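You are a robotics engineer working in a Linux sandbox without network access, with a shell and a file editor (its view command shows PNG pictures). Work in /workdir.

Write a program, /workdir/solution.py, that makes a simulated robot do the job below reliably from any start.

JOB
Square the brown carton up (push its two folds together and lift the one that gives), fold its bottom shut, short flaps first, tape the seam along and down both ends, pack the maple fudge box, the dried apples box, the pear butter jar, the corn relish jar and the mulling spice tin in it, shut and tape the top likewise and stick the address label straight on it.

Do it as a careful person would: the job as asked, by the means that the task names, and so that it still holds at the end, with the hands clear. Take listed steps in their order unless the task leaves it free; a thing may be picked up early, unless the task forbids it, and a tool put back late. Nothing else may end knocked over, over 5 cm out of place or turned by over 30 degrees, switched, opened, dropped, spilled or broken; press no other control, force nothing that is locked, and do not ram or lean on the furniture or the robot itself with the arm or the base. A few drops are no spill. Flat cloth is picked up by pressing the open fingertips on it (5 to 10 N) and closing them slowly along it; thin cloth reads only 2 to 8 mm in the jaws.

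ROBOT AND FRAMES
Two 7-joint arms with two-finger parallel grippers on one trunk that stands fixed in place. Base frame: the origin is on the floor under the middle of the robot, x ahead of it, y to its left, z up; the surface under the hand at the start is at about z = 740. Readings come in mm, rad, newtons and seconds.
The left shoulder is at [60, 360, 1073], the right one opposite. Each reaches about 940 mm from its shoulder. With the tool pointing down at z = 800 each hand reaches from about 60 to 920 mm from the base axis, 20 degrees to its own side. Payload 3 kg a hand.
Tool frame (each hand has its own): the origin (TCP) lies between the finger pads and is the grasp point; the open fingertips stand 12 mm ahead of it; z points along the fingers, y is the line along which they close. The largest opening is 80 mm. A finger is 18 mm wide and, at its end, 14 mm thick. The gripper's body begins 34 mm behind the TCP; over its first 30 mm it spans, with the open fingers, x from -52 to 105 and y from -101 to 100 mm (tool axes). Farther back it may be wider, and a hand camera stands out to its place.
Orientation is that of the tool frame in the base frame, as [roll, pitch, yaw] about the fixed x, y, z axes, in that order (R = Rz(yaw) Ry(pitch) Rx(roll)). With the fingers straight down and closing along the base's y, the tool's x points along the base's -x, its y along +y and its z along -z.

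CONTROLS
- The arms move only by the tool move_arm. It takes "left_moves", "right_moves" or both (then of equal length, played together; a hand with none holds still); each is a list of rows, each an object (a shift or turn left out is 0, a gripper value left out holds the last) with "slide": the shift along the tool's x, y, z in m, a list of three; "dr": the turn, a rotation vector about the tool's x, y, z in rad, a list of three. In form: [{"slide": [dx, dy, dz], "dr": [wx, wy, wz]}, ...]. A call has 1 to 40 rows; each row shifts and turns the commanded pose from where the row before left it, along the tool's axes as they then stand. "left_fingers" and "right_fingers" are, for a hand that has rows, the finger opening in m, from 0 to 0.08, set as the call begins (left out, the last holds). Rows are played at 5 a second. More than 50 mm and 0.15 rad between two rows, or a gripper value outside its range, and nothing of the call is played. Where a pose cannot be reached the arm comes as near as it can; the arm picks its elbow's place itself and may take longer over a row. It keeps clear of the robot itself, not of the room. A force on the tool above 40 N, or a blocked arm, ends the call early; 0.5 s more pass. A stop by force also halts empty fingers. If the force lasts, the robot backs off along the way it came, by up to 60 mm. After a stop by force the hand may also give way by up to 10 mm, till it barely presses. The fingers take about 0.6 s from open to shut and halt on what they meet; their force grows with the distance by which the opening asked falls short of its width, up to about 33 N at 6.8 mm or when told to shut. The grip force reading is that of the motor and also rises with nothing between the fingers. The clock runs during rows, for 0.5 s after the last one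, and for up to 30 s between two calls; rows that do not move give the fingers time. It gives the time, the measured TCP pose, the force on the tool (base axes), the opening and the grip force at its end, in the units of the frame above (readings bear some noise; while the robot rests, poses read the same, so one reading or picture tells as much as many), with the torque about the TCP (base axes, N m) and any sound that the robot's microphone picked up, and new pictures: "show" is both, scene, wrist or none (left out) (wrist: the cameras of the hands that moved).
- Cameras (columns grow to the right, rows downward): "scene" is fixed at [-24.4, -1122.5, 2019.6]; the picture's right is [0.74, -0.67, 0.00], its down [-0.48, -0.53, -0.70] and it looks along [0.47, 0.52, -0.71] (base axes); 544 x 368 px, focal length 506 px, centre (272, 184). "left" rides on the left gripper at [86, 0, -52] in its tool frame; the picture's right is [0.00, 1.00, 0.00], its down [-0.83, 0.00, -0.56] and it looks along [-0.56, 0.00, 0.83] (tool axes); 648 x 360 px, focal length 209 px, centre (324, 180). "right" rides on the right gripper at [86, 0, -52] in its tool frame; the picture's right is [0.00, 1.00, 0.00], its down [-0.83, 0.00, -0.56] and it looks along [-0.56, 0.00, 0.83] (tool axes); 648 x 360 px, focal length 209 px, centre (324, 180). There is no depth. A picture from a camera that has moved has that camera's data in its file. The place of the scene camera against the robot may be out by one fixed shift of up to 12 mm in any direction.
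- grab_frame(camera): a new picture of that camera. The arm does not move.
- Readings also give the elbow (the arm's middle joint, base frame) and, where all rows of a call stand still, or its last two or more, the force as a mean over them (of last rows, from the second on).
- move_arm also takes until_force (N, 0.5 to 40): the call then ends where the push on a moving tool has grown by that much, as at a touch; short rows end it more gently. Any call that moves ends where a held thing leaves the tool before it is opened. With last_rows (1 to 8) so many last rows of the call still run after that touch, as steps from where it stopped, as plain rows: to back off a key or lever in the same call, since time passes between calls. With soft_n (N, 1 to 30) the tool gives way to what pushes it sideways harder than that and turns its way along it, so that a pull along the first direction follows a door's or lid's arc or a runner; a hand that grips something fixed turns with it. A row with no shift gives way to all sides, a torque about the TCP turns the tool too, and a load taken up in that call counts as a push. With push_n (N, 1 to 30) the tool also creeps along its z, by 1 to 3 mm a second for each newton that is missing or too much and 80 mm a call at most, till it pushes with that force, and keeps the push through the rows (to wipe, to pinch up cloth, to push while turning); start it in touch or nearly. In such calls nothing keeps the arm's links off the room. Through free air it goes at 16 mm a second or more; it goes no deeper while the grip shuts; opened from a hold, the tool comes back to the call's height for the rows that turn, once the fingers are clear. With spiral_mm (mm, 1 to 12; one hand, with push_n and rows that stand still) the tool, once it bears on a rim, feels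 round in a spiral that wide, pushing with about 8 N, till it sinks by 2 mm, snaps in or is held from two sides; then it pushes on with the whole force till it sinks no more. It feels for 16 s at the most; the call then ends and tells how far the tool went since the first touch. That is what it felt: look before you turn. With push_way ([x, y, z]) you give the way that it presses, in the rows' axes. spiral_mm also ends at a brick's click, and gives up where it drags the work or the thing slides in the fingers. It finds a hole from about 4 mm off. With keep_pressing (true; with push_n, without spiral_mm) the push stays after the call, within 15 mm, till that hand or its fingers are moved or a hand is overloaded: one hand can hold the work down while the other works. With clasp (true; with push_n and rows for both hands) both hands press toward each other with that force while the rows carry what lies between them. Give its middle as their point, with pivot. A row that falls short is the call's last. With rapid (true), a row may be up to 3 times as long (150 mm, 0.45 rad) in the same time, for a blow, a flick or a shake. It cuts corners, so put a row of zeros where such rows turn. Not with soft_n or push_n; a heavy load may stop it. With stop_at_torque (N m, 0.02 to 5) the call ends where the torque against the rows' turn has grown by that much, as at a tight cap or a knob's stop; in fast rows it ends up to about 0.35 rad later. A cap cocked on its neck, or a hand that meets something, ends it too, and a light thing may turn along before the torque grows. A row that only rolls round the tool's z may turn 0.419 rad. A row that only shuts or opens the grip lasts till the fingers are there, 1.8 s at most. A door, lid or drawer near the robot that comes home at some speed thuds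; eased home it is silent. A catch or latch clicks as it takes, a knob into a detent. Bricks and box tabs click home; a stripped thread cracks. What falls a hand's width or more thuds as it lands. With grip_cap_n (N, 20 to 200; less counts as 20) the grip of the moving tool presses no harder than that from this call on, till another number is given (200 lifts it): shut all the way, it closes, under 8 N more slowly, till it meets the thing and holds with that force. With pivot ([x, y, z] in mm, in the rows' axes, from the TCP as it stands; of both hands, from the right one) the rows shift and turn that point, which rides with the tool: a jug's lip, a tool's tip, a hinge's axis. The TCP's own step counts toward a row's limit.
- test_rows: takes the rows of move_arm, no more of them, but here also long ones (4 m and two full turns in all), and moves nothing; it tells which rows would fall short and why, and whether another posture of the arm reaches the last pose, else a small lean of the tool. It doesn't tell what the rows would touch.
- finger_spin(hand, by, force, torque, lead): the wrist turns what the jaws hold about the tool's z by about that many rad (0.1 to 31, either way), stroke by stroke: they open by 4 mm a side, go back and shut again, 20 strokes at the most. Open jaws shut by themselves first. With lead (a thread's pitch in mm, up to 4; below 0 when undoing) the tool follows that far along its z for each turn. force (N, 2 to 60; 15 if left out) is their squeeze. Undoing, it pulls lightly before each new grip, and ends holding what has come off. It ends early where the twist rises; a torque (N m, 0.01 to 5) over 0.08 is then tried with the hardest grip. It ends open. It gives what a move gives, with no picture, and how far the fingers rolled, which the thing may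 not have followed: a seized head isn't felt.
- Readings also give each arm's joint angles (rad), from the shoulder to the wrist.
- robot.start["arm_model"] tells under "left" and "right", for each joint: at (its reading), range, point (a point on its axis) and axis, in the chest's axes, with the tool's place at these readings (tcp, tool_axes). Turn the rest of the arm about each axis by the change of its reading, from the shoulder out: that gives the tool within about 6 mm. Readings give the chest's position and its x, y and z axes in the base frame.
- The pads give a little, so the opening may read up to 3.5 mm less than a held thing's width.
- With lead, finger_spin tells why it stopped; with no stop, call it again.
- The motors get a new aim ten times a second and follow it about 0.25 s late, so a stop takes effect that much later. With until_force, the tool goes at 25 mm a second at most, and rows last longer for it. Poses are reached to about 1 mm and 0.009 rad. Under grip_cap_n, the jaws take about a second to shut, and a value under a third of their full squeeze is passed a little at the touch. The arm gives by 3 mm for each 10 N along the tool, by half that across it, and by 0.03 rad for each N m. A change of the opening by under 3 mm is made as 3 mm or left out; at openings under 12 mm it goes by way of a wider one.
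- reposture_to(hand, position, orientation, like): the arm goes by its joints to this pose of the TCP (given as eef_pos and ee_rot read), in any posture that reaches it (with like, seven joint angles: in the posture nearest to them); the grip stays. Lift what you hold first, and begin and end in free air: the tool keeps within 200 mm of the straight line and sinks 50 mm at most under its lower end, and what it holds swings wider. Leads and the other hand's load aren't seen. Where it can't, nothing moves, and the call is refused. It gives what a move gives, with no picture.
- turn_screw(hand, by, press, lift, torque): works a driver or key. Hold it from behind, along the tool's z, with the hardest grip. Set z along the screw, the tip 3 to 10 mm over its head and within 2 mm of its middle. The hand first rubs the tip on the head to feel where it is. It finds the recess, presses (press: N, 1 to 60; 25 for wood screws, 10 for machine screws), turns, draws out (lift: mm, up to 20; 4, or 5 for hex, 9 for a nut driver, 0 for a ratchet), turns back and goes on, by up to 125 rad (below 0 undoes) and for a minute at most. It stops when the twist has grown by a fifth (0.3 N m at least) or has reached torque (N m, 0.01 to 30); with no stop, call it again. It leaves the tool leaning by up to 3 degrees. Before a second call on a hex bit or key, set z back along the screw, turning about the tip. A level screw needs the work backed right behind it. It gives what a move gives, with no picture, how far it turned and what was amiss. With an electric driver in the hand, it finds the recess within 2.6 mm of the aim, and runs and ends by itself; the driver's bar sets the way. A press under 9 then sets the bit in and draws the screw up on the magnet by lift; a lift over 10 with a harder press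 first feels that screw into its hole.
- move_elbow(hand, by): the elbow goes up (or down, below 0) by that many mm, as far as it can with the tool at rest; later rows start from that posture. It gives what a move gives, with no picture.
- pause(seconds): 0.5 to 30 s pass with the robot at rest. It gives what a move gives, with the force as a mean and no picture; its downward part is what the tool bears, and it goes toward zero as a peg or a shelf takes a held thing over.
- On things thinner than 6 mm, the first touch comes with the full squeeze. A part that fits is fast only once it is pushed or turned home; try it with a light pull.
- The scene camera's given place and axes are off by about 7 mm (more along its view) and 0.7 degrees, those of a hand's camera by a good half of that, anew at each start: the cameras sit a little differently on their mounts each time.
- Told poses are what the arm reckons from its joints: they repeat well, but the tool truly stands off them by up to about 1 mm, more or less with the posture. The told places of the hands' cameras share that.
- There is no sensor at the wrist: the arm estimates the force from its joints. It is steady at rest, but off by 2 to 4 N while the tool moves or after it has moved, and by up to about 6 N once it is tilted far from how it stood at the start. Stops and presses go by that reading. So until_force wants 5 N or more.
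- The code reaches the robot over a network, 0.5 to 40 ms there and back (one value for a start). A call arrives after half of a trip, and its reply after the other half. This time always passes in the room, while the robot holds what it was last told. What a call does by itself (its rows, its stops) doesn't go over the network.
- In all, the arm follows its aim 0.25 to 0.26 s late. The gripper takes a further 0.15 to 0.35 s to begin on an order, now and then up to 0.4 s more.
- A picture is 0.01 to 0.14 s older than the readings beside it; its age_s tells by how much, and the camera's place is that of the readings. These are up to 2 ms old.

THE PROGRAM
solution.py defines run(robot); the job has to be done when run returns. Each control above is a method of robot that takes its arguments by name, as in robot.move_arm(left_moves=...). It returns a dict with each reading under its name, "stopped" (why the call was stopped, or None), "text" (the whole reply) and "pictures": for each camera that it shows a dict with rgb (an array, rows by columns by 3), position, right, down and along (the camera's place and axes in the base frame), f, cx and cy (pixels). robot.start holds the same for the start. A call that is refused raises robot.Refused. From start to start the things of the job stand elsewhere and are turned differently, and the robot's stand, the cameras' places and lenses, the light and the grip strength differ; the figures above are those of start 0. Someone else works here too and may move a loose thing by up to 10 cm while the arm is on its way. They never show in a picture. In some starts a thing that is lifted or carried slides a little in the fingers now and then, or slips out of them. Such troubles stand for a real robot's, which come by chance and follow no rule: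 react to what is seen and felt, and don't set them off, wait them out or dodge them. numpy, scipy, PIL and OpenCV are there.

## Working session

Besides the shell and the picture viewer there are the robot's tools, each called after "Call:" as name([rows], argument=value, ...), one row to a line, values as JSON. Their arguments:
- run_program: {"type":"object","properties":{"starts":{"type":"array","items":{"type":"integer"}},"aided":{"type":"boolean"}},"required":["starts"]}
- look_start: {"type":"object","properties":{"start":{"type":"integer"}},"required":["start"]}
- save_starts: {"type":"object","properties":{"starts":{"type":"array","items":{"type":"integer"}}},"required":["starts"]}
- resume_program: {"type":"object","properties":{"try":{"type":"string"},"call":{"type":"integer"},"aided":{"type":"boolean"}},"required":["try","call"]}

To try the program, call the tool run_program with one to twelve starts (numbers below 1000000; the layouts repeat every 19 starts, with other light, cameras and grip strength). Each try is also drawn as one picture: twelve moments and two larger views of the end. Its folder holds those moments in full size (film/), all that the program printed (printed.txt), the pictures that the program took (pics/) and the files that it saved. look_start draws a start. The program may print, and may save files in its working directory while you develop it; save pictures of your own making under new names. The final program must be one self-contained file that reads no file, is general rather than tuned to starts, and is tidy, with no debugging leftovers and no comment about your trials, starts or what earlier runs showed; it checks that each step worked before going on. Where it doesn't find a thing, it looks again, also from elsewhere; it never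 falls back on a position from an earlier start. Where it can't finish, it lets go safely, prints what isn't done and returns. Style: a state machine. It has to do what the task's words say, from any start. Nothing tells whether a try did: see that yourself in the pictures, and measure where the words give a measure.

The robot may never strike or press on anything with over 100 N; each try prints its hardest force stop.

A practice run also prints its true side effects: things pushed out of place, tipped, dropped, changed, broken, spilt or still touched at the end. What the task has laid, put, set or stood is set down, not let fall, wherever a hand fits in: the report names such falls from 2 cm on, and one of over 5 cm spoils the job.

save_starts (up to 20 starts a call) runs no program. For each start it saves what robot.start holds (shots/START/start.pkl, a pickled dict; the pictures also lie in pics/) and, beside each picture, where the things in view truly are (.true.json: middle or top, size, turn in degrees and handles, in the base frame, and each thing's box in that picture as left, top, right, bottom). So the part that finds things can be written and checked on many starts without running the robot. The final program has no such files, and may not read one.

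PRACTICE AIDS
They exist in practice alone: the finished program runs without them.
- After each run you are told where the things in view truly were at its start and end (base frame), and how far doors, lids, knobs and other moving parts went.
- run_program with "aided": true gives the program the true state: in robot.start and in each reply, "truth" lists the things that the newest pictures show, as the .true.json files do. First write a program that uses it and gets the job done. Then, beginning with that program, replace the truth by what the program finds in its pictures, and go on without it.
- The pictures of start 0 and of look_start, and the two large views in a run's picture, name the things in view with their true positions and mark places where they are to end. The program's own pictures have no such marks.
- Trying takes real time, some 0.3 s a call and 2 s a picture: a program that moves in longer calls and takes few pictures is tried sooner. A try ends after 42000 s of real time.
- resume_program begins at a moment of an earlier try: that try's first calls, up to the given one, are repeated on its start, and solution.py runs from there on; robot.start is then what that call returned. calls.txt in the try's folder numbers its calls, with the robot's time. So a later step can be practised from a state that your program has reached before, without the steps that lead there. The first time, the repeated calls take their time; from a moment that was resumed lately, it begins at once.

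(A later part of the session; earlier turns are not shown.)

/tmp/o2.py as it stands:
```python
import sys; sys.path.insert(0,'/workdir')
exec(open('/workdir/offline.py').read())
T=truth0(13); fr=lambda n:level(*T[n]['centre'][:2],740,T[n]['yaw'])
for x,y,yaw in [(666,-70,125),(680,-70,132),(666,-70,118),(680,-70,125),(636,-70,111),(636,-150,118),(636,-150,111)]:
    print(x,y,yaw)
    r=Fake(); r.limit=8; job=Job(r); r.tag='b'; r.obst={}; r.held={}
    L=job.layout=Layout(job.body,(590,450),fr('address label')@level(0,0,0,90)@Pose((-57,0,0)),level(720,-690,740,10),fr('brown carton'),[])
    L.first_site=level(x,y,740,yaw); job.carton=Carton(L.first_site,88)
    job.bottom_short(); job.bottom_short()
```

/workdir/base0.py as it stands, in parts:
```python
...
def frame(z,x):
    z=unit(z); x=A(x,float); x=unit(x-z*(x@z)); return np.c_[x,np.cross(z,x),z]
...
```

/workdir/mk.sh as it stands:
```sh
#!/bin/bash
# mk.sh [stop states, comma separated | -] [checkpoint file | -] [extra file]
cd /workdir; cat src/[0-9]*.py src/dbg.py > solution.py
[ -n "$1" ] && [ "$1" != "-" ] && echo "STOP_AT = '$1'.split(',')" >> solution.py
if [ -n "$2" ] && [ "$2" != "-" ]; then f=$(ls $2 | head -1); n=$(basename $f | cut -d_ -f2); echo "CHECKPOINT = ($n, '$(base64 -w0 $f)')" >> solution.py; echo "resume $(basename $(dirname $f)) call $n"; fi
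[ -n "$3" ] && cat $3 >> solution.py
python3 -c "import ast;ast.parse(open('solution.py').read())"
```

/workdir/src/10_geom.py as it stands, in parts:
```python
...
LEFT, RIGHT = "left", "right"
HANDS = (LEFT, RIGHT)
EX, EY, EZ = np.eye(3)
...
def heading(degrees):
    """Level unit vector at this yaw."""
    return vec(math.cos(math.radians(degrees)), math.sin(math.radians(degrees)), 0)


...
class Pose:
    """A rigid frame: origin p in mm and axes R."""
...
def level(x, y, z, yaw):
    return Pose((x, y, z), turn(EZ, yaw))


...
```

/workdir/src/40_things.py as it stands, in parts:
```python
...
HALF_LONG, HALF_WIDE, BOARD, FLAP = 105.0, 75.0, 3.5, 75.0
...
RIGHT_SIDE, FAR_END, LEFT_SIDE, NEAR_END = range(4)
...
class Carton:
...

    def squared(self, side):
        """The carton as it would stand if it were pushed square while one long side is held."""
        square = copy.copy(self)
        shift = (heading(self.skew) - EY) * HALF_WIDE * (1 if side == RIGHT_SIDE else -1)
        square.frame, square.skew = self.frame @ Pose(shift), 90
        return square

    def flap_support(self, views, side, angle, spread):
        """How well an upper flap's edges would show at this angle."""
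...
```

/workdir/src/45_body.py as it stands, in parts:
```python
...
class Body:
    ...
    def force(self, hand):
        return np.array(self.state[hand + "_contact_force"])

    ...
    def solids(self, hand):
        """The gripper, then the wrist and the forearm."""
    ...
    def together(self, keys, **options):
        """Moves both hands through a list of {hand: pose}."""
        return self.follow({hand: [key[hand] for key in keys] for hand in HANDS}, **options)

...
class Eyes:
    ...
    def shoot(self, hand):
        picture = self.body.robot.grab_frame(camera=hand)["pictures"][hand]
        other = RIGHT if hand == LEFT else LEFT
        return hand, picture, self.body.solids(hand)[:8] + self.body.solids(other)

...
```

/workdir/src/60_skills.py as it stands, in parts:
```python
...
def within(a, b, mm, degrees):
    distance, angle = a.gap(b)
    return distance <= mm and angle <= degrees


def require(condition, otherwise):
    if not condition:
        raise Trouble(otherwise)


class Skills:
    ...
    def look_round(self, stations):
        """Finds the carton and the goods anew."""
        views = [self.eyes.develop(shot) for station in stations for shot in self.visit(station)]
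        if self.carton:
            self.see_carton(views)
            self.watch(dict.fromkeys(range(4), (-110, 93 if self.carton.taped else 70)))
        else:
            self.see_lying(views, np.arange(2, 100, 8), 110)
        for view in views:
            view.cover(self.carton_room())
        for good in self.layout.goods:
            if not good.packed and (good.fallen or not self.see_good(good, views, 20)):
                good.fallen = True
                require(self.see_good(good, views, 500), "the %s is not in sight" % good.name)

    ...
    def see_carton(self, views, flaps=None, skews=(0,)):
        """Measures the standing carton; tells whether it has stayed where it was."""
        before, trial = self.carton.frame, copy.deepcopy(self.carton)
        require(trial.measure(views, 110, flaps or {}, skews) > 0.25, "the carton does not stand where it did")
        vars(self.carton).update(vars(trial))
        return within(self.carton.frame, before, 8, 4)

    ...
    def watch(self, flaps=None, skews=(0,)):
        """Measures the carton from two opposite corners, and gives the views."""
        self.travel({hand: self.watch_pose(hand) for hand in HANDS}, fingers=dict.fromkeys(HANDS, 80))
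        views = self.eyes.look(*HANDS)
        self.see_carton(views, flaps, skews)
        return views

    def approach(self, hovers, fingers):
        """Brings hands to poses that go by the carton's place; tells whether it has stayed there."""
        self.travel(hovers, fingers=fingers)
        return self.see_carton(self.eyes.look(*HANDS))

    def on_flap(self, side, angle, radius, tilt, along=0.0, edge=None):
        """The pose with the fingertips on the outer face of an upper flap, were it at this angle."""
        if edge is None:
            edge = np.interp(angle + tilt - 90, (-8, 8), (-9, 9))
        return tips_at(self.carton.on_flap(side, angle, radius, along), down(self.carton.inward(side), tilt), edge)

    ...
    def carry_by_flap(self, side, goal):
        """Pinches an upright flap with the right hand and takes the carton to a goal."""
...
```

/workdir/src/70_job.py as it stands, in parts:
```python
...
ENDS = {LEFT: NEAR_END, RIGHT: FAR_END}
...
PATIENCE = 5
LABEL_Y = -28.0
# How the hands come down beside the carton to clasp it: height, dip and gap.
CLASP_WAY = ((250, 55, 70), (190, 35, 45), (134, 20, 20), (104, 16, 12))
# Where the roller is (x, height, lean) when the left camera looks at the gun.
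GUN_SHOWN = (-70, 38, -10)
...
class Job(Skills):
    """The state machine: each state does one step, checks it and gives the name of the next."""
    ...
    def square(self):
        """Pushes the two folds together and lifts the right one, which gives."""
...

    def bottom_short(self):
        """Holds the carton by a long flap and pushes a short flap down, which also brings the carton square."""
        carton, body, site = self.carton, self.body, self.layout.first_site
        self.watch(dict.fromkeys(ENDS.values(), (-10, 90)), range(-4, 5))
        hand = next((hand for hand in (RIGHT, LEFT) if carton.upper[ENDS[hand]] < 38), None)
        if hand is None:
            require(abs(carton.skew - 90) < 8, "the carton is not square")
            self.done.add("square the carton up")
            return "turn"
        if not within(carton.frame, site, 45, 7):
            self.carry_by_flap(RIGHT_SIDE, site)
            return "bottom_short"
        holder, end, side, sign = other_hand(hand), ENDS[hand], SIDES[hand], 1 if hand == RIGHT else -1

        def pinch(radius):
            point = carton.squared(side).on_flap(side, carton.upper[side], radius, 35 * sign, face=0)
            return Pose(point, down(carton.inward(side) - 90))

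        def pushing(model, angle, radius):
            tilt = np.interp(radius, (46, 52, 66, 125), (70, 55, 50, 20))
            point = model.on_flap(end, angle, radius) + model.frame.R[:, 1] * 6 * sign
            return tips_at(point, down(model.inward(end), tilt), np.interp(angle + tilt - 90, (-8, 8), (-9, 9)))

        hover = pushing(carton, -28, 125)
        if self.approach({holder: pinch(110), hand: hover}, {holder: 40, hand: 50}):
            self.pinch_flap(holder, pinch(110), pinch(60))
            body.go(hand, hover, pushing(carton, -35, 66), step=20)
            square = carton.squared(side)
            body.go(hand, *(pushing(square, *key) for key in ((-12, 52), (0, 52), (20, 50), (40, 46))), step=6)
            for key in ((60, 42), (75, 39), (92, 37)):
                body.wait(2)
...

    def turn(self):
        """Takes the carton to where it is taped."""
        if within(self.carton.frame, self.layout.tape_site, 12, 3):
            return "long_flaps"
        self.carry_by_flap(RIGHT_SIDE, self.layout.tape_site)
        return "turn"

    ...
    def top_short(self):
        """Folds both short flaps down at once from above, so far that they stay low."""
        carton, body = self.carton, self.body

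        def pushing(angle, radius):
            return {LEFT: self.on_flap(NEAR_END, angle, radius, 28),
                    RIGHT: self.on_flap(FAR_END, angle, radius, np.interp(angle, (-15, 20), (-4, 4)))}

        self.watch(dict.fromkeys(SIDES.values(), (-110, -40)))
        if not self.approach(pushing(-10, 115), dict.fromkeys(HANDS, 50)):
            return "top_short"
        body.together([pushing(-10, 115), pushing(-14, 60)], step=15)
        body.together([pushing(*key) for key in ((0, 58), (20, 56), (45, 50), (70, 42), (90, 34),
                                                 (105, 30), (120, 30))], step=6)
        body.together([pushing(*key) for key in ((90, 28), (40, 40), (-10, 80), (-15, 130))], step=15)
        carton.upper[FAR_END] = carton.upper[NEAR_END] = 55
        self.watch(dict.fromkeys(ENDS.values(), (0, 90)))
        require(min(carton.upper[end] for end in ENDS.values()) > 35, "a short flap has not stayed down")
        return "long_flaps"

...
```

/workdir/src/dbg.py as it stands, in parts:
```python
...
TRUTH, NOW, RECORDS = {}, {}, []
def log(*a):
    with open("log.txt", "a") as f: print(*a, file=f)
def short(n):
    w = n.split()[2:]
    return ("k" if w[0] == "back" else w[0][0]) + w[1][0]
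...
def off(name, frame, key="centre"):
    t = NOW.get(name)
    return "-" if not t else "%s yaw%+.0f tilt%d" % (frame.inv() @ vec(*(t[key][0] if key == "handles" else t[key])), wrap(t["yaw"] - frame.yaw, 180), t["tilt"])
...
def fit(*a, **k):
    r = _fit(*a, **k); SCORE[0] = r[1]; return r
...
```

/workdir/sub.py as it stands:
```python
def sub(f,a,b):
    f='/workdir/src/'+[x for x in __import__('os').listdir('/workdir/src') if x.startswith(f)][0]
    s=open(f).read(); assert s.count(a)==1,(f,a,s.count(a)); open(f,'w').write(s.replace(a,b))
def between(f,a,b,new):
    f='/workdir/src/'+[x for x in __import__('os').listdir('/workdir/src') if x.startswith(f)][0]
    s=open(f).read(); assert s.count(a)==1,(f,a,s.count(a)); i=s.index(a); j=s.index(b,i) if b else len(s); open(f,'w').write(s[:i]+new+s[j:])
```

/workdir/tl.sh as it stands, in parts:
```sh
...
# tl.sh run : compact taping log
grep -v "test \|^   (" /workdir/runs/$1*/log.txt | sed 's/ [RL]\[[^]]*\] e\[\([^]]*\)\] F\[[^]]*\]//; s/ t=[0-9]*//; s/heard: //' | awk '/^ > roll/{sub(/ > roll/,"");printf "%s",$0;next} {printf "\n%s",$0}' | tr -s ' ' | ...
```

Call:
resume_program(try="096_start43", call=98, aided=true)

```text
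start 43: the program ran to its end; ended at 301 s after 75 calls; force stops 0; side effects: none; picture: runs/097_start43/film.png
truly, at the start (base frame, mm): brown carton middle [785.0, -216.0, 742.0], turned -87.0 degrees; maple fudge box middle [577.0, 129.0, 758.0], turned 86.0 degrees; brown carton inside top [736.0, -219.0, 818.0], turned -87.0 degrees; dried apples box middle [767.0, 192.0, 762.0], turned 100.0 degrees; pear butter jar middle [686.0, -45.0, 763.0], turned -136.0 degrees; corn relish jar middle [750.0, 60.0, 763.0], turned -175.0 degrees; mulling spice tin middle [676.0, 140.0, 760.0], turned 108.0 degrees; address label middle [880.0, 4.0, 815.0], turned -110.0 degrees; brown carton left bottom flap middle [694.0, -191.0, 748.0], turned to 0.0 degrees (shut 90.0, open 0.0); brown carton front bottom flap middle [692.0, -221.0, 742.0], turned to 0.0 degrees (shut 90.0, open 0.0); brown carton back bottom flap middle [700.0, -371.0, 751.0], turned to 0.0 degrees (shut 90.0, open 0.0); brown carton right bottom flap middle [706.0, -401.0, 744.0], turned to -0.0 degrees (shut 90.0, open 0.0); brown carton left wall middle [784.0, -186.0, 748.0], turned to 2.0 degrees (shut 90.0, open 0.0)
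truly, at the end (base frame, mm): brown carton middle [571.0, -107.0, 871.0], turned -64.0 degrees; maple fudge box middle [598.0, 251.0, 758.0], turned 73.0 degrees; dried apples box middle [767.0, 192.0, 762.0], turned 100.0 degrees; pear butter jar middle [670.0, 200.0, 763.0], turned 157.0 degrees; corn relish jar middle [779.0, 284.0, 763.0], turned 118.0 degrees; address label middle [880.0, 4.0, 815.0], turned -110.0 degrees; brown carton right bottom flap middle [681.0, -158.0, 960.0], turned to 15.5 degrees (shut 90.0, open 0.0); brown carton front bottom flap middle [571.0, -108.0, 965.0], turned to -0.4 degrees (shut 90.0, open 0.0); brown carton left bottom flap middle [593.0, 20.0, 961.0], turned to 7.8 degrees (shut 90.0, open 0.0); brown carton back bottom flap middle [706.0, -34.0, 965.0], turned to -0.0 degrees (shut 90.0, open 0.0); brown carton right wall middle [686.0, -166.0, 871.0], turned to 92.0 degrees (shut 90.0, open 0.0); brown carton left wall middle [591.0, 25.0, 871.0], turned to 92.0 degrees (shut 90.0, open 0.0); brown carton back wall middle [706.0, -34.0, 871.0], turned to 88.0 degrees (shut 90.0, open 0.0); brown carton right top flap middle [686.0, -167.0, 782.0], turned to -0.0 degrees (shut 90.0, open 0.0); brown carton left top flap middle [591.0, 25.0, 782.0], turned to 0.0 degrees (shut 90.0, open 0.0); brown carton front top flap middle [572.0, -107.0, 778.0], turned to 1.4 degrees (shut 90.0, open 0.0)
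truly, parts that move: brown carton left bottom flap turns from 90 (shut) to 0 (open) degrees: 0 at the start, 0 to 23.1 on the way, 7.8 at the end; brown carton front bottom flap turns from 90 (shut) to 0 (open) degrees: 0 at the start, -3.6 to 0.2 on the way, -0.4 at the end; brown carton back bottom flap turns from 90 (shut) to 0 (open) degrees: 0 at the start, -1.3 to 0.2 on the way, -0 at the end; brown carton right bottom flap turns from 90 (shut) to 0 (open) degrees: -0 at the start, -0 to 37.5 on the way, 15.5 at the end; brown carton left wall turns from 90 (shut) to 0 (open) degrees: 2 at the start, 2 to 100.3 on the way, 92 at the end; brown carton back wall turns from 90 (shut) to 0 (open) degrees: 178 at the start, 45 to 178 on the way, 88 at the end; brown carton right wall turns from 90 (shut) to 0 (open) degrees: 2 at the start, 2 to 135 on the way, 92 at the end; brown carton back top flap turns from 90 (shut) to 0 (open) degrees: 0 at the start, 0 to 1 on the way, 0.9 at the end
ended #173 t=301
```

```bash
cd /workdir && grep '^ >' runs/097_start43/log.txt | sed 's/  */ /g; s/\[ /[/g; s/ \]/]/g; s/tilt90//' | cut -c1-210
```

```text
 >#101 see_carton [643.9 -81.2] 116.2 sk87 [0 -4 0 0] true [2.8 77.6 131.] yaw-0  fb0 kw93 lw87 rw87 sc0.50 6.2s
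 >#104 see_carton [643.9 -81.2] 116.0 sk87 [0 -4 0 0] true [2.5 77.6 131.] yaw+0  fb0 ft0 kw93 lw87 rw87 sc0.55 2.8s
 > before fb-0.1 ft0.2 kb0.0 kw93.0 lb0.0 lw87.0 rb-0.0 rw87.0 [-1.4 77.7 131.] yaw+0  Fp [0.2 -1.1 0.8] Fh [-0.9 -0.5 -0.2]
 > pinched fb-0.1 ft0.2 kb0.0 kw93.3 lb0.0 lw86.7 rb-0.0 rw86.7 [-1.4 75.5 131.] yaw+0  Fp [1.3 -0.4 0.6] Fh [0.1 0.9 1.2]
 > (-12, 52) fb0.1 kb0.0 kw93.7 lb0.0 lw86.3 rb-0.0 rt-0.0 rw86.3 [-1.4 75.5 131.] yaw+0  Fp [0.7 0.3 1.7] Fh [-0.5 0.4 -0.2]
 > (0, 52) fb0.1 kb0.0 kw93.5 lb0.0 lw86.5 rb2.9 rt-0.0 rw86.5 [-1.4 75.5 131.] yaw+0  Fp [-0.7 1.6 0.9] Fh [0.4 0.3 -0.2]
 > (7, 52) fb0.1 kb0.0 kw91.5 lb0.0 lw88.5 rb7.0 rt-0.0 rw88.5 [-1.4 75.5 132.] yaw+1  Fp [-2.1 -0.1 1.2] Fh [2.6 0.3 2.3]
 > (14, 51) fb0.1 kb0.0 kw89.7 lb0.0 lw90.3 rb11.9 rt-0.0 rw90.3 [-0.1 76. 131.] yaw+0  Fp [-2.9 0.1 1.6] Fh [4. 0.4 0.1]
 > (22, 50) fb0.1 kb0.0 kw87.0 lb0.0 lw93.0 rb18.1 rt-0.0 rw93.0 [-0.1 76. 132.] yaw+1  Fp [-4.7 0.3 2.3] Fh [4.5 -0.1 -0.6]
 > (40, 46) fb-1.0 kb0.0 kw82.9 lb0.0 lw97.1 rb26.5 rt-0.0 rw97.1 [1.7 75.1 133.] yaw+1 tilt91 Fp [-14.3 0.5 -3.6] Fh [14.3 1. 4.]
 > (60, 42) fb-2.2 kb0.0 kw83.4 lb0.0 lw96.6 rb37.5 rt-0.0 rw96.6 [3.1 73.3 131.] yaw+1  Fp [-13.4 -0.7 19.8] Fh [13. 1.9 0.9]
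 >#137 see_carton [640.1 -71.5] 115.8 sk95 [0 15 0 -1] true [-7.6 77.2 131.] yaw+0  fb0 kw85 lw94 rb15 rw94 sc0.49 6.2s
 >#140 see_carton [639.3 -71.1] 116.5 sk95 [0 15 0 -1] true [-7.5 76.7 131.] yaw-0  fb0 kt1 kw85 lw94 rb15 rw94 sc0.55 3.0s
 > before fb0.2 kb0.0 kt1.0 kw85.5 lb0.0 lw94.5 rb15.5 rw94.5 [-14.1 76.4 131.] yaw-0  Fp [0.3 -1.5 -1.9] Fh [-1.2 -0.1 -0.7]
 > pinched fb0.2 kb0.2 kt0.9 kw86.1 lb0.0 lw93.9 rb15.5 rw93.9 [-14.1 76.4 131.] yaw-0  Fp [0.4 -1.7 -1.5] Fh [-1.1 0.1 -0.1]
 > (-12, 52) fb0.2 kb0.1 kw89.3 lb0.0 lt0.0 lw90.7 rb15.5 rw90.7 [-4.7 77.3 131.] yaw-0  Fp [-0.9 0.3 -4.7] Fh [0.6 -0.3 -0.1]
 > (0, 52) fb0.2 kb0.1 kw89.4 lb0.0 lt0.0 lw90.6 rb15.5 rw90.6 [-4.7 77.3 131.] yaw-0  Fp [-0.7 0.4 -6.1] Fh [0.1 -0.4 -0.4]
 > (7, 52) fb0.2 kb0.1 kw89.5 lb2.0 lt0.0 lw90.5 rb15.5 rw90.5 [-4.7 77.3 131.] yaw-0  Fp [0.3 -0.4 -5.2] Fh [-0.4 -0.5 -0.3]
 > (14, 51) fb0.2 kb0.1 kw89.3 lb7.7 lt0.0 lw90.7 rb15.5 rw90.7 [-6. 76.8 131.] yaw-0  Fp [2.7 0.5 -3.7] Fh [-2.1 -0. -0.2]
 > (22, 50) fb0.2 kb0.1 kw85.9 lb12.4 lt0.0 lw94.1 rb15.5 rw94.1 [-15.9 77.3 131.] yaw-0  Fp [2.9 1. -2.7] Fh [-4. -0.8 0.2]
 > (40, 46) fb-0.4 kb-1.1 kw79.7 lb19.1 lt0.0 lw100.3 rb15.5 rw100.3 [-35.5 73.7 132.] yaw-0 tilt89 Fp [11.8 2.7 -9.] Fh [-12.5 -2.4 2.7]
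 > (60, 42) fb-0.4 kb-1.3 kw80.9 lb23.1 lt0.0 lw99.1 rb15.5 rw99.1 [-35.6 75.9 132.] yaw-1  Fp [21.4 5.3 4.] Fh [-17.8 -5.2 1.]
 >#173 see_carton [638.2 -68.8] 116.5 sk92 [0 14 0 8] true [-4.2 77.2 131.] yaw-1  fb0 kw88 lb7 lw92 rb15 rw92 sc0.45 5.9s
```

```bash
cd /workdir && cat > /tmp/h1.py <<'EOF'
OPENING = 60
def probe(self):
    carton, body = self.carton, self.body
    self.watch(dict.fromkeys(ENDS.values(), (-10, 90)), range(-4, 5))
    def pushing(angle, radius):
        tilt = np.interp(radius, (46, 52, 66, 125), (70, 55, 50, 20))
        return {hand: self.on_flap(end, angle, radius, tilt) for hand, end in ENDS.items()}
    def tell(tag):
        self.eyes.shoot(LEFT); self.eyes.shoot(RIGHT)
        log(" >", tag, " ".join(sorted("%s%.1f" % (short(n), t["now"]) for n, t in NOW.items() if "now" in t and n.startswith("brown carton"))), off("brown carton", carton.frame), "FL", carton.frame.R.T @ body.force(LEFT), "FR", carton.frame.R.T @ body.force(RIGHT))
    self.approach(pushing(-28, 125), dict.fromkeys(HANDS, OPENING))
    tell("before")
    body.together([pushing(-28, 125), pushing(-35, 66)], step=20)
    for key in ((-12, 52), (0, 52), (10, 52), (22, 50), (40, 46), (60, 42), (75, 39), (92, 37)):
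        body.together([pushing(*key)], step=5)
        tell(str(key))
        if np.linalg.norm(body.force(LEFT)) > 18: break
    body.together([pushing(40, 45), pushing(-25, 72), pushing(-26, 140)], step=20)
    carton.skew, carton.upper[FAR_END], carton.upper[NEAR_END] = 88, 55, 55
    self.watch(dict.fromkeys(ENDS.values(), (-10, 90)), range(-4, 5))
    return None
Job.bottom_short = probe
EOF
./mk.sh - 'runs/096_start43/ck_98_bottom_short.bin' /tmp/h1.py
```

```text
resume 096_start43 call 98
```

Call:
resume_program(try="096_start43", call=98, aided=true)

```text
start 43: the program ran to its end; ended at 263 s after 37 calls; force stops 0; side effects: none; picture: runs/098_start43/film.png
truly, at the start (base frame, mm): brown carton middle [785.0, -216.0, 742.0], turned -87.0 degrees; maple fudge box middle [577.0, 129.0, 758.0], turned 86.0 degrees; brown carton inside top [736.0, -219.0, 818.0], turned -87.0 degrees; dried apples box middle [767.0, 192.0, 762.0], turned 100.0 degrees; pear butter jar middle [686.0, -45.0, 763.0], turned -136.0 degrees; corn relish jar middle [750.0, 60.0, 763.0], turned -175.0 degrees; mulling spice tin middle [676.0, 140.0, 760.0], turned 108.0 degrees; address label middle [880.0, 4.0, 815.0], turned -110.0 degrees; brown carton left bottom flap middle [694.0, -191.0, 748.0], turned to 0.0 degrees (shut 90.0, open 0.0); brown carton front bottom flap middle [692.0, -221.0, 742.0], turned to 0.0 degrees (shut 90.0, open 0.0); brown carton back bottom flap middle [700.0, -371.0, 751.0], turned to 0.0 degrees (shut 90.0, open 0.0); brown carton right bottom flap middle [706.0, -401.0, 744.0], turned to -0.0 degrees (shut 90.0, open 0.0); brown carton left wall middle [784.0, -186.0, 748.0], turned to 2.0 degrees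 (shut 90.0, open 0.0)
truly, at the end (base frame, mm): brown carton middle [577.0, -117.0, 871.0], turned -63.0 degrees; maple fudge box middle [598.0, 251.0, 758.0], turned 73.0 degrees; dried apples box middle [767.0, 192.0, 762.0], turned 100.0 degrees; pear butter jar middle [670.0, 200.0, 763.0], turned 157.0 degrees; corn relish jar middle [779.0, 284.0, 763.0], turned 118.0 degrees; address label middle [880.0, 4.0, 815.0], turned -110.0 degrees; brown carton front bottom flap middle [577.0, -117.0, 965.0], turned to -0.1 degrees (shut 90.0, open 0.0); brown carton back bottom flap middle [715.0, -50.0, 965.0], turned to 0.0 degrees (shut 90.0, open 0.0); brown carton left bottom flap middle [608.0, -12.0, 951.0], turned to 42.8 degrees (shut 90.0, open 0.0); brown carton right bottom flap middle [684.0, -154.0, 950.0], turned to 44.5 degrees (shut 90.0, open 0.0); brown carton left wall middle [597.0, 11.0, 871.0], turned to 88.2 degrees (shut 90.0, open 0.0); brown carton right wall middle [695.0, -178.0, 871.0], turned to 88.2 degrees (shut 90.0, open 0.0); brown carton back wall middle [715.0, -50.0, 871.0], turned to 91.8 degrees (shut 90.0, open 0.0); brown carton right top flap middle [695.0, -178.0, 782.0], turned to -0.0 degrees (shut 90.0, open 0.0); brown carton left top flap middle [597.0, 11.0, 782.0], turned to 0.0 degrees (shut 90.0, open 0.0); brown carton front top flap middle [577.0, -117.0, 778.0], turned to 0.5 degrees (shut 90.0, open 0.0)
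truly, parts that move: brown carton left bottom flap turns from 90 (shut) to 0 (open) degrees: 0 at the start, 0 to 87.2 on the way, 42.8 at the end; brown carton front bottom flap turns from 90 (shut) to 0 (open) degrees: 0 at the start, -0.1 to 0 on the way, -0.1 at the end; brown carton back bottom flap turns from 90 (shut) to 0 (open) degrees: 0 at the start, 0 to 0 on the way, 0 at the end; brown carton right bottom flap turns from 90 (shut) to 0 (open) degrees: -0 at the start, -0 to 90.8 on the way, 44.5 at the end; brown carton left wall turns from 90 (shut) to 0 (open) degrees: 2 at the start, 2 to 88.7 on the way, 88.2 at the end; brown carton right wall turns from 90 (shut) to 0 (open) degrees: 87 at the start, 86.8 to 88.7 on the way, 88.2 at the end; brown carton back wall turns from 90 (shut) to 0 (open) degrees: 93 at the start, 91.3 to 93.2 on the way, 91.8 at the end; brown carton front top flap turns from 90 (shut) to 0 (open) degrees: 0.2 at the start, 0.2 to 0.5 on the way, 0.5 at the end
ended #135 t=262
```

```bash
cd /workdir && grep '^ >' runs/098_start43/log.txt | sed 's/  */ /g; s/\[ /[/g; s/ \]/]/g; s/tilt90//' | cut -c1-210
```

```text
 >#101 see_carton [643.9 -81.2] 116.2 sk87 [0 -4 0 0] true [2.8 77.6 131.] yaw-0  fb0 kw93 lw87 rw87 sc0.50 5.9s
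 >#104 see_carton [643.9 -81.2] 116.0 sk87 [0 -4 0 0] true [2.5 77.6 131.] yaw+0  fb0 ft0 kt0 kw93 lw87 rw87 sc0.66 2.6s
 > before fb-0.1 ft0.2 kb0.0 kt0.1 kw93.0 lb0.0 lt0.0 lw87.0 rb-0.0 rt-0.0 rw87.0 [2.5 77.6 131.] yaw+0  FL [-1.4 -0.9 -0.6] FR [-0.7 -0.1 2.]
 > (-12, 52) fb-0.1 ft0.2 kb0.0 kt0.1 kw93.0 lb0.0 lt0.0 lw87.0 rb-0.0 rt-0.0 rw87.0 [2.5 77.6 131.] yaw+0  FL [-0.1 -0. -3.6] FR [-0.4 -0.4 0.7]
 > (0, 52) fb-0.1 ft0.2 kb0.0 kw92.4 lb1.4 lt0.0 lw87.6 rb1.4 rt-0.0 rw87.6 [2.5 77.6 131.] yaw+0  FL [0. -0.4 -4.1] FR [0.1 -0.8 0.3]
 > (10, 52) fb-0.1 ft0.2 kb0.0 kw91.5 lb8.3 lt0.0 lw88.5 rb8.7 rt-0.0 rw88.5 [0.3 75.4 131.] yaw+1  FL [3.1 -1. -3.6] FR [-2.6 0.3 2.5]
 > (22, 50) fb-0.1 ft0.2 kb0.0 kw91.3 lb20.1 lt0.0 lw88.7 rb19.3 rt-0.0 rw88.7 [0.3 75.4 131.] yaw+1  FL [5.8 -0.3 -1.6] FR [-3.5 0.1 3.3]
 > (40, 46) fb-0.1 ft0.2 kb0.0 kw93.2 lb41.2 lt0.0 lw86.8 rb44.8 rt-0.0 rw86.8 [-0.2 81.2 141.] yaw+0 tilt94 FL [7.5 0. -6.7] FR [-6.7 -0.4 3.7]
 > (60, 42) fb-0.1 ft0.4 kb0.0 kw91.6 lb53.0 lt0.0 lw88.4 rb60.9 rt-0.0 rw88.4 [-3.8 76.2 131.] yaw+1  FL [1.6 -1.3 1.1] FR [-2. -0. 4.7]
 > (75, 39) fb-0.1 ft0.5 kb0.0 kw91.7 lb69.3 lt0.0 lw88.3 rb74.4 rt-0.0 rw88.3 [-3.8 76.2 131.] yaw+1  FL [1.6 -0.7 0.9] FR [1. 0.1 7.2]
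 > (92, 37) fb-0.1 ft0.5 kb0.0 kw91.8 lb87.2 lt0.0 lw88.2 rb90.8 rt-0.0 rw88.2 [-3.8 76.2 131.] yaw+1  FL [0.7 -0.1 1.2] FR [0.6 0.1 6.2]
 >#135 see_carton [645.6 -82.9] 117.7 sk88 [0 44 0 41] true [1.7 76.6 131.] yaw-1  fb0 ft0 kw91 lb42 lw88 rb44 rw88 sc0.46 5.3s
```

```bash
cd /workdir && cat > /tmp/e.py <<'EOF'
from sub import *
between('70','    def bottom_short(self):','    def turn(self):','''    def bottom_short(self):
        """Pushes both short flaps down at once, from the ends, which also keeps the carton square."""
        carton, body, site = self.carton, self.body, self.layout.first_site

        def pushing(angle, radius, tilt=68):
            return {hand: self.on_flap(end, angle, radius, tilt) for hand, end in ENDS.items()}

        self.watch(dict.fromkeys(ENDS.values(), (-10, 90)), range(-4, 5))
        if min(carton.upper[end] for end in ENDS.values()) > SHORT_FLAPS_SET:
            require(abs(carton.skew - 90) < 8, "the carton is not square")
            self.done.add("square the carton up")
            return "turn"
        if not within(carton.frame, site, 45, 7):
            self.carry_by_flap(RIGHT_SIDE, site)
        elif self.approach(pushing(-28, 125, 20), dict.fromkeys(HANDS, 60)):
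            body.together([pushing(-28, 125, 20), pushing(-26, 62)], step=20)
            body.together([pushing(*key) for key in ((-8, 57), (14, 56), (30, 38), (50, 37), (70, 36),
                                                     (90, 34), (108, 33))], step=5)
            body.together([pushing(90, 34), pushing(40, 42), pushing(-25, 72, 55), pushing(-26, 140, 20)], step=20)
            carton.skew, carton.upper[FAR_END], carton.upper[NEAR_END] = 89, 55, 55
        return "bottom_short"

''')
sub('70','LABEL_Y = -28.0\n','LABEL_Y = -28.0\n# The least angle at which short flaps stay out of the way of the long ones.\nSHORT_FLAPS_SET = 47\n')
sub('70','for end in ENDS.values()) > 35,','for end in ENDS.values()) > SHORT_FLAPS_SET,')
EOF
cat sub.py; PYTHONPATH=. python3 /tmp/e.py; grep -n "def turn" src/70_job.py; python3 /tmp/o2.py 2>&1 | cut -c1-160 | head -40; grep -h -A12 "^== top_short" runs/09[0-5]*/log.txt | grep see_carton | sed 's/  */ /g' | cut -c1-150 | tail -8
```

```text
def sub(f,a,b):
    f='/workdir/src/'+[x for x in __import__('os').listdir('/workdir/src') if x.startswith(f)][0]
    s=open(f).read(); assert s.count(a)==1,(f,a,s.count(a)); open(f,'w').write(s.replace(a,b))
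def between(f,a,b,new):
    f='/workdir/src/'+[x for x in __import__('os').listdir('/workdir/src') if x.startswith(f)][0]
    s=open(f).read(); assert s.count(a)==1,(f,a,s.count(a)); i=s.index(a); j=s.index(b,i) if b else len(s); open(f,'w').write(s[:i]+new+s[j:])
254:    def turn(self):
666 -70 125
  3 b L[8 10 20 131 133 34 -153] R[-8 65 25 37 24 106 -116] UNREACH R5..R6/7 
  4 b L[12 25 19 118 138 31 -160] R[-12 64 29 58 33 97 -121] UNREACH R0..R2/24 
680 -70 132
  2 b L[14 0 16 130 12 32 -27] R[-2 46 17 54 3 89 -114] UNREACH R6..R7/8 
  3 b L[11 11 19 130 147 30 -161] R[-2 46 17 54 3 89 -114] UNREACH R0..R6/7 
  4 b L[15 26 17 116 152 28 -168] R[-2 46 17 54 3 89 -114] UNREACH R0..R23/24 
  5 b L[6 -2 23 129 12 34 -27] R[-2 46 17 54 3 89 -114] UNREACH R0..R11/12 
  6 b L[5 24 20 90 -9 68 -62] R[1 15 11 101 -3 64 -79] UNREACH R0..R0/8 
666 -70 118
680 -70 125
  3 b L[3 12 24 129 131 33 -153] R[-5 61 21 36 14 102 -115] UNREACH R3..R6/7 
  4 b L[8 27 23 115 136 29 -160] R[-10 69 31 49 31 100 -118] UNREACH R0..R7/24 
  5 b L[6 0 21 126 15 37 -39] R[-1 50 15 46 6 94 -115] UNREACH R5..R8/12 
636 -70 111
636 -150 118
636 -150 111
 >#475 see_carton [ 614.7 -157.6] 163.5 sk92 [-78 0 -78 0] true [-3.2 76.7 58. ] yaw-0 tilt90 ft-78 kt-78 kw92 lt1 lw87 rb89 rw87 sc0.51 2.3s
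 >#481 see_carton [ 616. -158.4] 161.1 sk92 [-78 57 -78 57] true [-2.7 75.8 57. ] yaw-0 tilt90 ft-78 kt-78 kw92 lb89 lt57 lw87 rb89 rt57 rw87 sc0.65 2
 >#521 see_carton [636.1 -61.8] 163.0 sk91 [-83 0 -77 0] true [-2.4 76.8 57. ] yaw+0 tilt90 ft-78 kt-77 kw91 lw88 rb89 rw88 sc0.54 2.8s
 >#524 see_carton [636.7 -62.3] 162.8 sk91 [-83 0 -77 0] true [-2. 76.5 57. ] yaw+0 tilt90 ft-78 kt-77 kw91 lw88 rb89 rw88 sc0.47 2.4s
 >#530 see_carton [637.1 -62.3] 162.5 sk91 [-83 57 -77 58] true [-2.1 76.6 57. ] yaw-0 tilt90 ft-78 kt-77 kw91 lb89 lt56 lw88 rt57 rw88 sc0.62 2.6s
 >#412 see_carton [660.6 -63.5] 162.4 sk92 [-79 0 -77 0] true [-5.1 77.6 58. ] yaw-0 tilt90 ft-77 kt-77 kw92 lb89 lw87 rb89 rw87 sc0.55 3.3s
 >#415 see_carton [661.5 -64.8] 162.4 sk92 [-79 0 -77 0] true [-3.9 76.7 58. ] yaw-0 tilt90 ft-77 kt-77 kw92 lw87 rb89 rw87 sc0.53 2.7s
 >#421 see_carton [662.4 -66.4] 160.0 sk92 [-79 57 -77 57] true [-3.2 77.1 58. ] yaw-0 tilt90 ft-77 kt-77 kw92 lb89 lt56 lw87 rt56 rw87 sc0.62 3.1s
```

```bash
cd /workdir && cat > /tmp/e.py <<'EOF'
from sub import *
sub('70','within(carton.frame, site, 45, 7)','within(carton.frame, site, 28, 4)')
sub('40','''    def squared(self, side):
        """The carton as it would stand if it were pushed square while one long side is held."""
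        square = copy.copy(self)
        shift = (heading(self.skew) - EY) * HALF_WIDE * (1 if side == RIGHT_SIDE else -1)
        square.frame, square.skew = self.frame @ Pose(shift), 90
        return square

''','')
sub('60','''        if self.carton:
            self.see_carton(views)
            self.watch(''','''        if self.carton:
            found = [fit(self.carton.solids(), self.carton.frame @ level(0, 0, 0, yaw), views, 160, 20, 10.0)
                     for yaw in (0, -40, 40)]
            self.carton.frame, _ = max(found, key=lambda result: result[1])
            self.watch(''')
EOF
PYTHONPATH=. python3 /tmp/e.py; grep -n "squared\|other_hand\|SIDES\[" src/[0-9]*.py; ./mk.sh fetch_gun 'runs/096_start43/ck_98_bottom_short.bin'
```

```text
src/60_skills.py:24:def other_hand(hand):
src/60_skills.py:221:                    self.stand_by(other_hand(how[0]))
resume 096_start43 call 98
```

Call:
resume_program(try="096_start43", call=98, aided=true)

```text
start 43: the program ran to its end; ended at 330 s after 42 calls; force stops 0; side effects: parcel back bottom is still touched; parcel front bottom is still touched; picture: runs/099_start43/film.png
truly, at the start (base frame, mm): brown carton middle [785.0, -216.0, 742.0], turned -87.0 degrees; maple fudge box middle [577.0, 129.0, 758.0], turned 86.0 degrees; brown carton inside top [736.0, -219.0, 818.0], turned -87.0 degrees; dried apples box middle [767.0, 192.0, 762.0], turned 100.0 degrees; pear butter jar middle [686.0, -45.0, 763.0], turned -136.0 degrees; corn relish jar middle [750.0, 60.0, 763.0], turned -175.0 degrees; mulling spice tin middle [676.0, 140.0, 760.0], turned 108.0 degrees; address label middle [880.0, 4.0, 815.0], turned -110.0 degrees; brown carton left bottom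 flap middle [694.0, -191.0, 748.0], turned to 0.0 degrees (shut 90.0, open 0.0); brown carton front bottom flap middle [692.0, -221.0, 742.0], turned to 0.0 degrees (shut 90.0, open 0.0); brown carton back bottom flap middle [700.0, -371.0, 751.0], turned to 0.0 degrees (shut 90.0, open 0.0); brown carton right bottom flap middle [706.0, -401.0, 744.0], turned to -0.0 degrees (shut 90.0, open 0.0); brown carton left wall middle [784.0, -186.0, 748.0], turned to 2.0 degrees (shut 90.0, open 0.0)
truly, at the end (base frame, mm): brown carton middle [594.0, -239.0, 871.0], turned -29.0 degrees; maple fudge box middle [598.0, 251.0, 758.0], turned 73.0 degrees; brown carton inside top [631.0, -172.0, 921.0], turned -29.0 degrees; dried apples box middle [767.0, 192.0, 762.0], turned 100.0 degrees; pear butter jar middle [670.0, 200.0, 763.0], turned 157.0 degrees; corn relish jar middle [779.0, 284.0, 763.0], turned 118.0 degrees; mulling spice tin middle [684.0, 268.0, 760.0], turned 41.0 degrees; address label middle [880.0, 4.0, 815.0], turned -110.0 degrees; brown carton left bottom flap middle [573.0, -142.0, 923.0], turned to 89.7 degrees (shut 90.0, open 0.0); brown carton front bottom flap middle [612.0, -206.0, 929.0], turned to 87.6 degrees (shut 90.0, open 0.0); brown carton left wall middle [541.0, -122.0, 871.0], turned to 87.5 degrees (shut 90.0, open 0.0); brown carton back bottom flap middle [655.0, -142.0, 927.0], turned to 90.0 degrees (shut 90.0, open 0.0); brown carton back wall middle [674.0, -109.0, 871.0], turned to 92.5 degrees (shut 90.0, open 0.0); brown carton right bottom flap middle [695.0, -206.0, 923.0], turned to 89.7 degrees (shut 90.0, open 0.0); brown carton left top flap middle [541.0, -122.0, 782.0], turned to 0.0 degrees (shut 90.0,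 open 0.0); brown carton front top flap middle [594.0, -240.0, 778.0], turned to -0.5 degrees (shut 90.0, open 0.0)
truly, parts that move: brown carton left bottom flap turns from 90 (shut) to 0 (open) degrees: 0 at the start, 0 to 102.9 on the way, 89.7 at the end; brown carton front bottom flap turns from 90 (shut) to 0 (open) degrees: 0 at the start, -0.2 to 88.5 on the way, 87.6 at the end; brown carton back bottom flap turns from 90 (shut) to 0 (open) degrees: 0 at the start, -0.5 to 90 on the way, 90 at the end; brown carton right bottom flap turns from 90 (shut) to 0 (open) degrees: -0 at the start, -0 to 105.4 on the way, 89.7 at the end; brown carton left wall turns from 90 (shut) to 0 (open) degrees: 2 at the start, 2 to 89 on the way, 87.5 at the end; brown carton right wall turns from 90 (shut) to 0 (open) degrees: 87 at the start, 87 to 89 on the way, 87.5 at the end; brown carton back wall turns from 90 (shut) to 0 (open) degrees: 93 at the start, 91 to 93 on the way, 92.5 at the end; brown carton front top flap turns from 90 (shut) to 0 (open) degrees: 0.2 at the start, -0.8 to 0.5 on the way, -0.5 at the end
ended #140 t=330
```

```bash
cd /workdir; sed 's/ t=[0-9]*//; s/  */ /g; s/\[ /[/g; s/ \]/]/g; s/tilt90//' runs/099_start43/log.txt | cut -c1-170
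```

```text
== bottom_short #98 [36 36 10 66 -6 78 -17] [-8 -8 -5 129 0 58 -13]
 #99 L[684 101 1057] e[2.6 0.2 -1.4] F[-0.2 -1.1 1.1] w80.0 R[590 -241 1057] e[-0.6 0.1 -0.8] F[0.4 -0.2 -0.3] w80.0 
 >#101 see_carton [643.9 -81.2] 116.2 sk87 [0 -4 0 0] true [2.8 77.6 131.] yaw-0  fb0 kw93 lw87 rw87 sc0.50 5.2s
 #102 L[564 80 1040] e[-0.9 0.1 0.1] F[2. -1.4 -2.2] w60.1 R[723 -242 1040] e[0.1 0.8 -0.1] F[-0.1 -1. 2.6] w60.1 
 >#104 see_carton [643.9 -81.7] 116.0 sk87 [0 -4 0 0] true [2.8 77.5 131.] yaw+0  fb0 ft0 kt0 kw93 lw87 rw87 sc0.66 2.3s
 #105 L[578 53 973] e[0. -0.2 -0.5] F[1.2 1. -5.9] w60.1 R[709 -217 974] e[-0.1 -0.8 0.2] F[-0.2 2. 0.5] w60.1 
 #106 L[609 -9 930] e[0.8 -1.6 2.6] F[0. -2.7 -0.2] w60.1 R[679 -156 928] e[-1.4 0.3 1.6] F[-1.3 2.5 6.] w60.1 
 #107 L[564 82 1055] e[0.3 0.3 -0.7] F[1. -1.4 -1.] w60.1 R[723 -247 1056] e[-0.3 -1.9 0.2] F[-0.6 0.5 1.2] w60.1 
 (44 s)
== bottom_short #107 [14 0 11 127 19 39 -50] [-1 27 7 82 15 77 -114]
 #108 L[695 88 1058] e[0.1 0. -0.4] F[0.2 -0.5 -0.9] w80.0 R[592 -252 1058] e[-0.7 -0.6 -0.3] F[0.6 0. -0.5] w80.0 
 >#110 see_carton [643.5 -81.2] 117.2 sk89 [0 52 0 50] true [0.4 76.8 131.] yaw-0  fb0 kw91 lb51 lw89 rb52 rw89 sc0.47 4.7s
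 (8 s)
== turn #110 [14 26 10 83 -4 69 -78] [6 0 4 120 0 59 -63]
 #111 L[520 330 1060] e[0.3 -0.4 0.3] F[1.2 -2.8 0.8] w80.0 
 #112 repose L[520 330 1060] e[-0.1 0.1 0.] F[1.3 -2.9 0.6] w80.0 
 #113 R[575 -117 1036] e[-0.5 -0.3 -0.5] F[0.4 0. 0.7] w40.0 
 >#115 see_carton [643.5 -80.8] 117.5 sk89 [0 52 0 50] true [0.3 77.1 131.] yaw-0  fb0 ft0 kw91 lb51 lw89 rb52 rw89 sc0.54 2.4s
 #116 R[576 -116 986] e[0.1 -0.1 0.3] F[1.1 0.1 0.4] w40.0 
 #117 R[576 -116 986] e[0.2 -0.2 0.3] F[1.4 0.2 0.4] w3.2 g35 
 #118 R[586 -239 987] e[0.2 -1.1 0.8] F[0.2 0.3 0.8] w3.2 
 #119 R[586 -238 987] e[0.3 -0.7 0.8] F[-0.1 0.7 0.9] w40.3 
 #120 R[586 -238 1047] e[0. -0.5 1.2] F[1.2 -1.2 0.3] w40.3 
 #121 L[563 -2 1057] e[-0.3 0.6 -0.9] F[-0.4 0.3 -0.4] w80.0 R[681 -337 1059] e[0.4 -0.2 1.] F[0.4 0.2 1.8] w80.0 
 >#123 see_carton [624.5 -171.7] 151.3 sk89 [0 52 0 50] true [2.3 78. 131.] yaw+1  fb0 ft0 kt0 kw93 lb51 lw87 rb52 rw87 sc0.51 2.4s
 (46 s)
== turn #123 [22 13 14 103 -3 63 -30] [0 13 2 103 0 63 -108]
 (0 s)
== long_flaps #123 [22 13 14 103 -3 63 -30] [0 13 2 103 0 63 -108]
 #124 L[645 -136 1050] e[0.5 -0.7 -0.] F[0. -1.3 0.4] w80.0 R[541 -381 1038] e[-0.6 -0.5 0.5] F[-0.1 0.1 0.4] w69.9 
 >#126 see_carton [624.1 -170.8] 151.6 sk89 [0 52 0 50] true [2. 78.6 131.] yaw+0  fb0 ft0 kt0 kw93 lb51 lw87 rb52 rw87 sc0.53 2.1s
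 #127 R[594 -285 1004] e[0.3 0.6 0.2] F[-2.2 -0.2 1.5] w69.9 
 #128 L[644 -133 996] e[0. 0.5 0.8] F[0.2 -0.7 2.] w80.0 
 #129 L[644 -134 935] e[0.1 -0.1 2.2] F[0.3 -2.6 4.9] w79.6 
 #130 R[628 -224 939] e[0.9 1.5 5.1] F[-3.4 2.1 13.5] w70.2 
 #131 L[644 -133 1060] e[-0.1 0.5 0.1] F[-0.3 -1. -0.3] w80.0 
 #132 L[600 -88 1002] e[-0.6 0.3 -0.2] F[1.4 0.9 -0.3] w80.0 
 #133 L[566 -151 945] e[-1.8 -2.1 3.3] F[-2.7 -1.8 5.5] w79.7 
 #134 R[593 -289 941] e[0.7 0.6 -1.] F[-0.5 0.2 1.4] w69.9 
 #135 L[567 -150 944] e[-1.4 -1.4 9.1] F[-1.4 0.6 14.1] w79.3 
 #136 R[682 -338 1058] e[0.6 0.4 -0.1] F[-0.8 0.1 1.] w80.0 
 >#138 see_carton [634. -174.6] 150.2 sk89 [85 90 89 90] true [2.6 75.8 131.] yaw+1  fb87 ft0 kb90 kw92 lb89 lw87 rb89 rw87 sc0.54 2.5s
 #139 R[540 -480 1060] e[0.1 0.4 0.2] F[1.9 -0.9 1.9] w80.0 
 #140 repose R[539 -481 1060] e[-0.7 -1. -0.4] F[0. -0.3 1.4] w80.0 
 (85 s)
```

```bash
cd /workdir && cat > /tmp/e.py <<'EOF'
from sub import *
sub('70','''(90, 34), (108, 33))], step=5)''','''(90, 34), (105, 32, 65), (118, 30, 61))], step=5)''')
sub('70','''            body.together([pushing(90, 34), pushing(40, 42), pushing(-25, 72, 55), pushing(-26, 140, 20)], step=20)''','''            body.together([pushing(90, 32), pushing(40, 42), pushing(-25, 72, 55), pushing(-26, 140, 20)], step=20)''')
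EOF
PYTHONPATH=. python3 /tmp/e.py; ./mk.sh - -; cat rl.sh; cat tl.sh
```

```text
#!/bin/bash
# rl.sh run : the roller's log in short
python3 - "$1" <<'P'
import sys,glob,re
w0=None;out='';pre=''
for l in open(sorted(glob.glob('/workdir/runs/%s*/log.txt'%sys.argv[1]))[0]):
    if l.startswith('== start_tape'): out+='\nTAPE'; w0=None
    m=re.search(r'^  #\d+ t=\d+ R.* w([\d.]+) (.*)',l)
    if m:
        w=float(m.group(1)); h=re.search(r'heard: ([a-z, ]*)',l); pre=('{%s}'%h.group(1).strip() if h else '')
    if l.startswith(' > roll'):
        v=[float(x) for x in re.findall(r'-?[\d.]+',l)]
        out+=' [%g %g %g]%.1f,%.1f%s%s'%(round(v[0]),round(v[1]),round(v[2]),v[3],v[4],' w%.1f'%w if w0 is None or abs(w-w0)>0.15 else '',pre)
        if w0 is None or abs(w-w0)>0.15: w0=w
    if 'tape_shown' in l: out+='\n'+l.strip()
print(out)
P
#!/bin/bash
# tl.sh run : compact taping log
grep -v "test \|^   (" /workdir/runs/$1*/log.txt | sed 's/ [RL]\[[^]]*\] e\[\([^]]*\)\] F\[[^]]*\]//; s/ t=[0-9]*//; s/heard: //' | awk '/^ > roll/{sub(/ > roll/,"");printf "%s",$0;next} {printf "\n%s",$0}' | tr -s ' ' | sed 's/\[ /[/; s/ push / p/' | awk "!f&&/${2:-==}/{f=1} f{print} f&&/${3:-NEVER}/{exit}" | cut -c1-${4:-70} | paste - - 
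```

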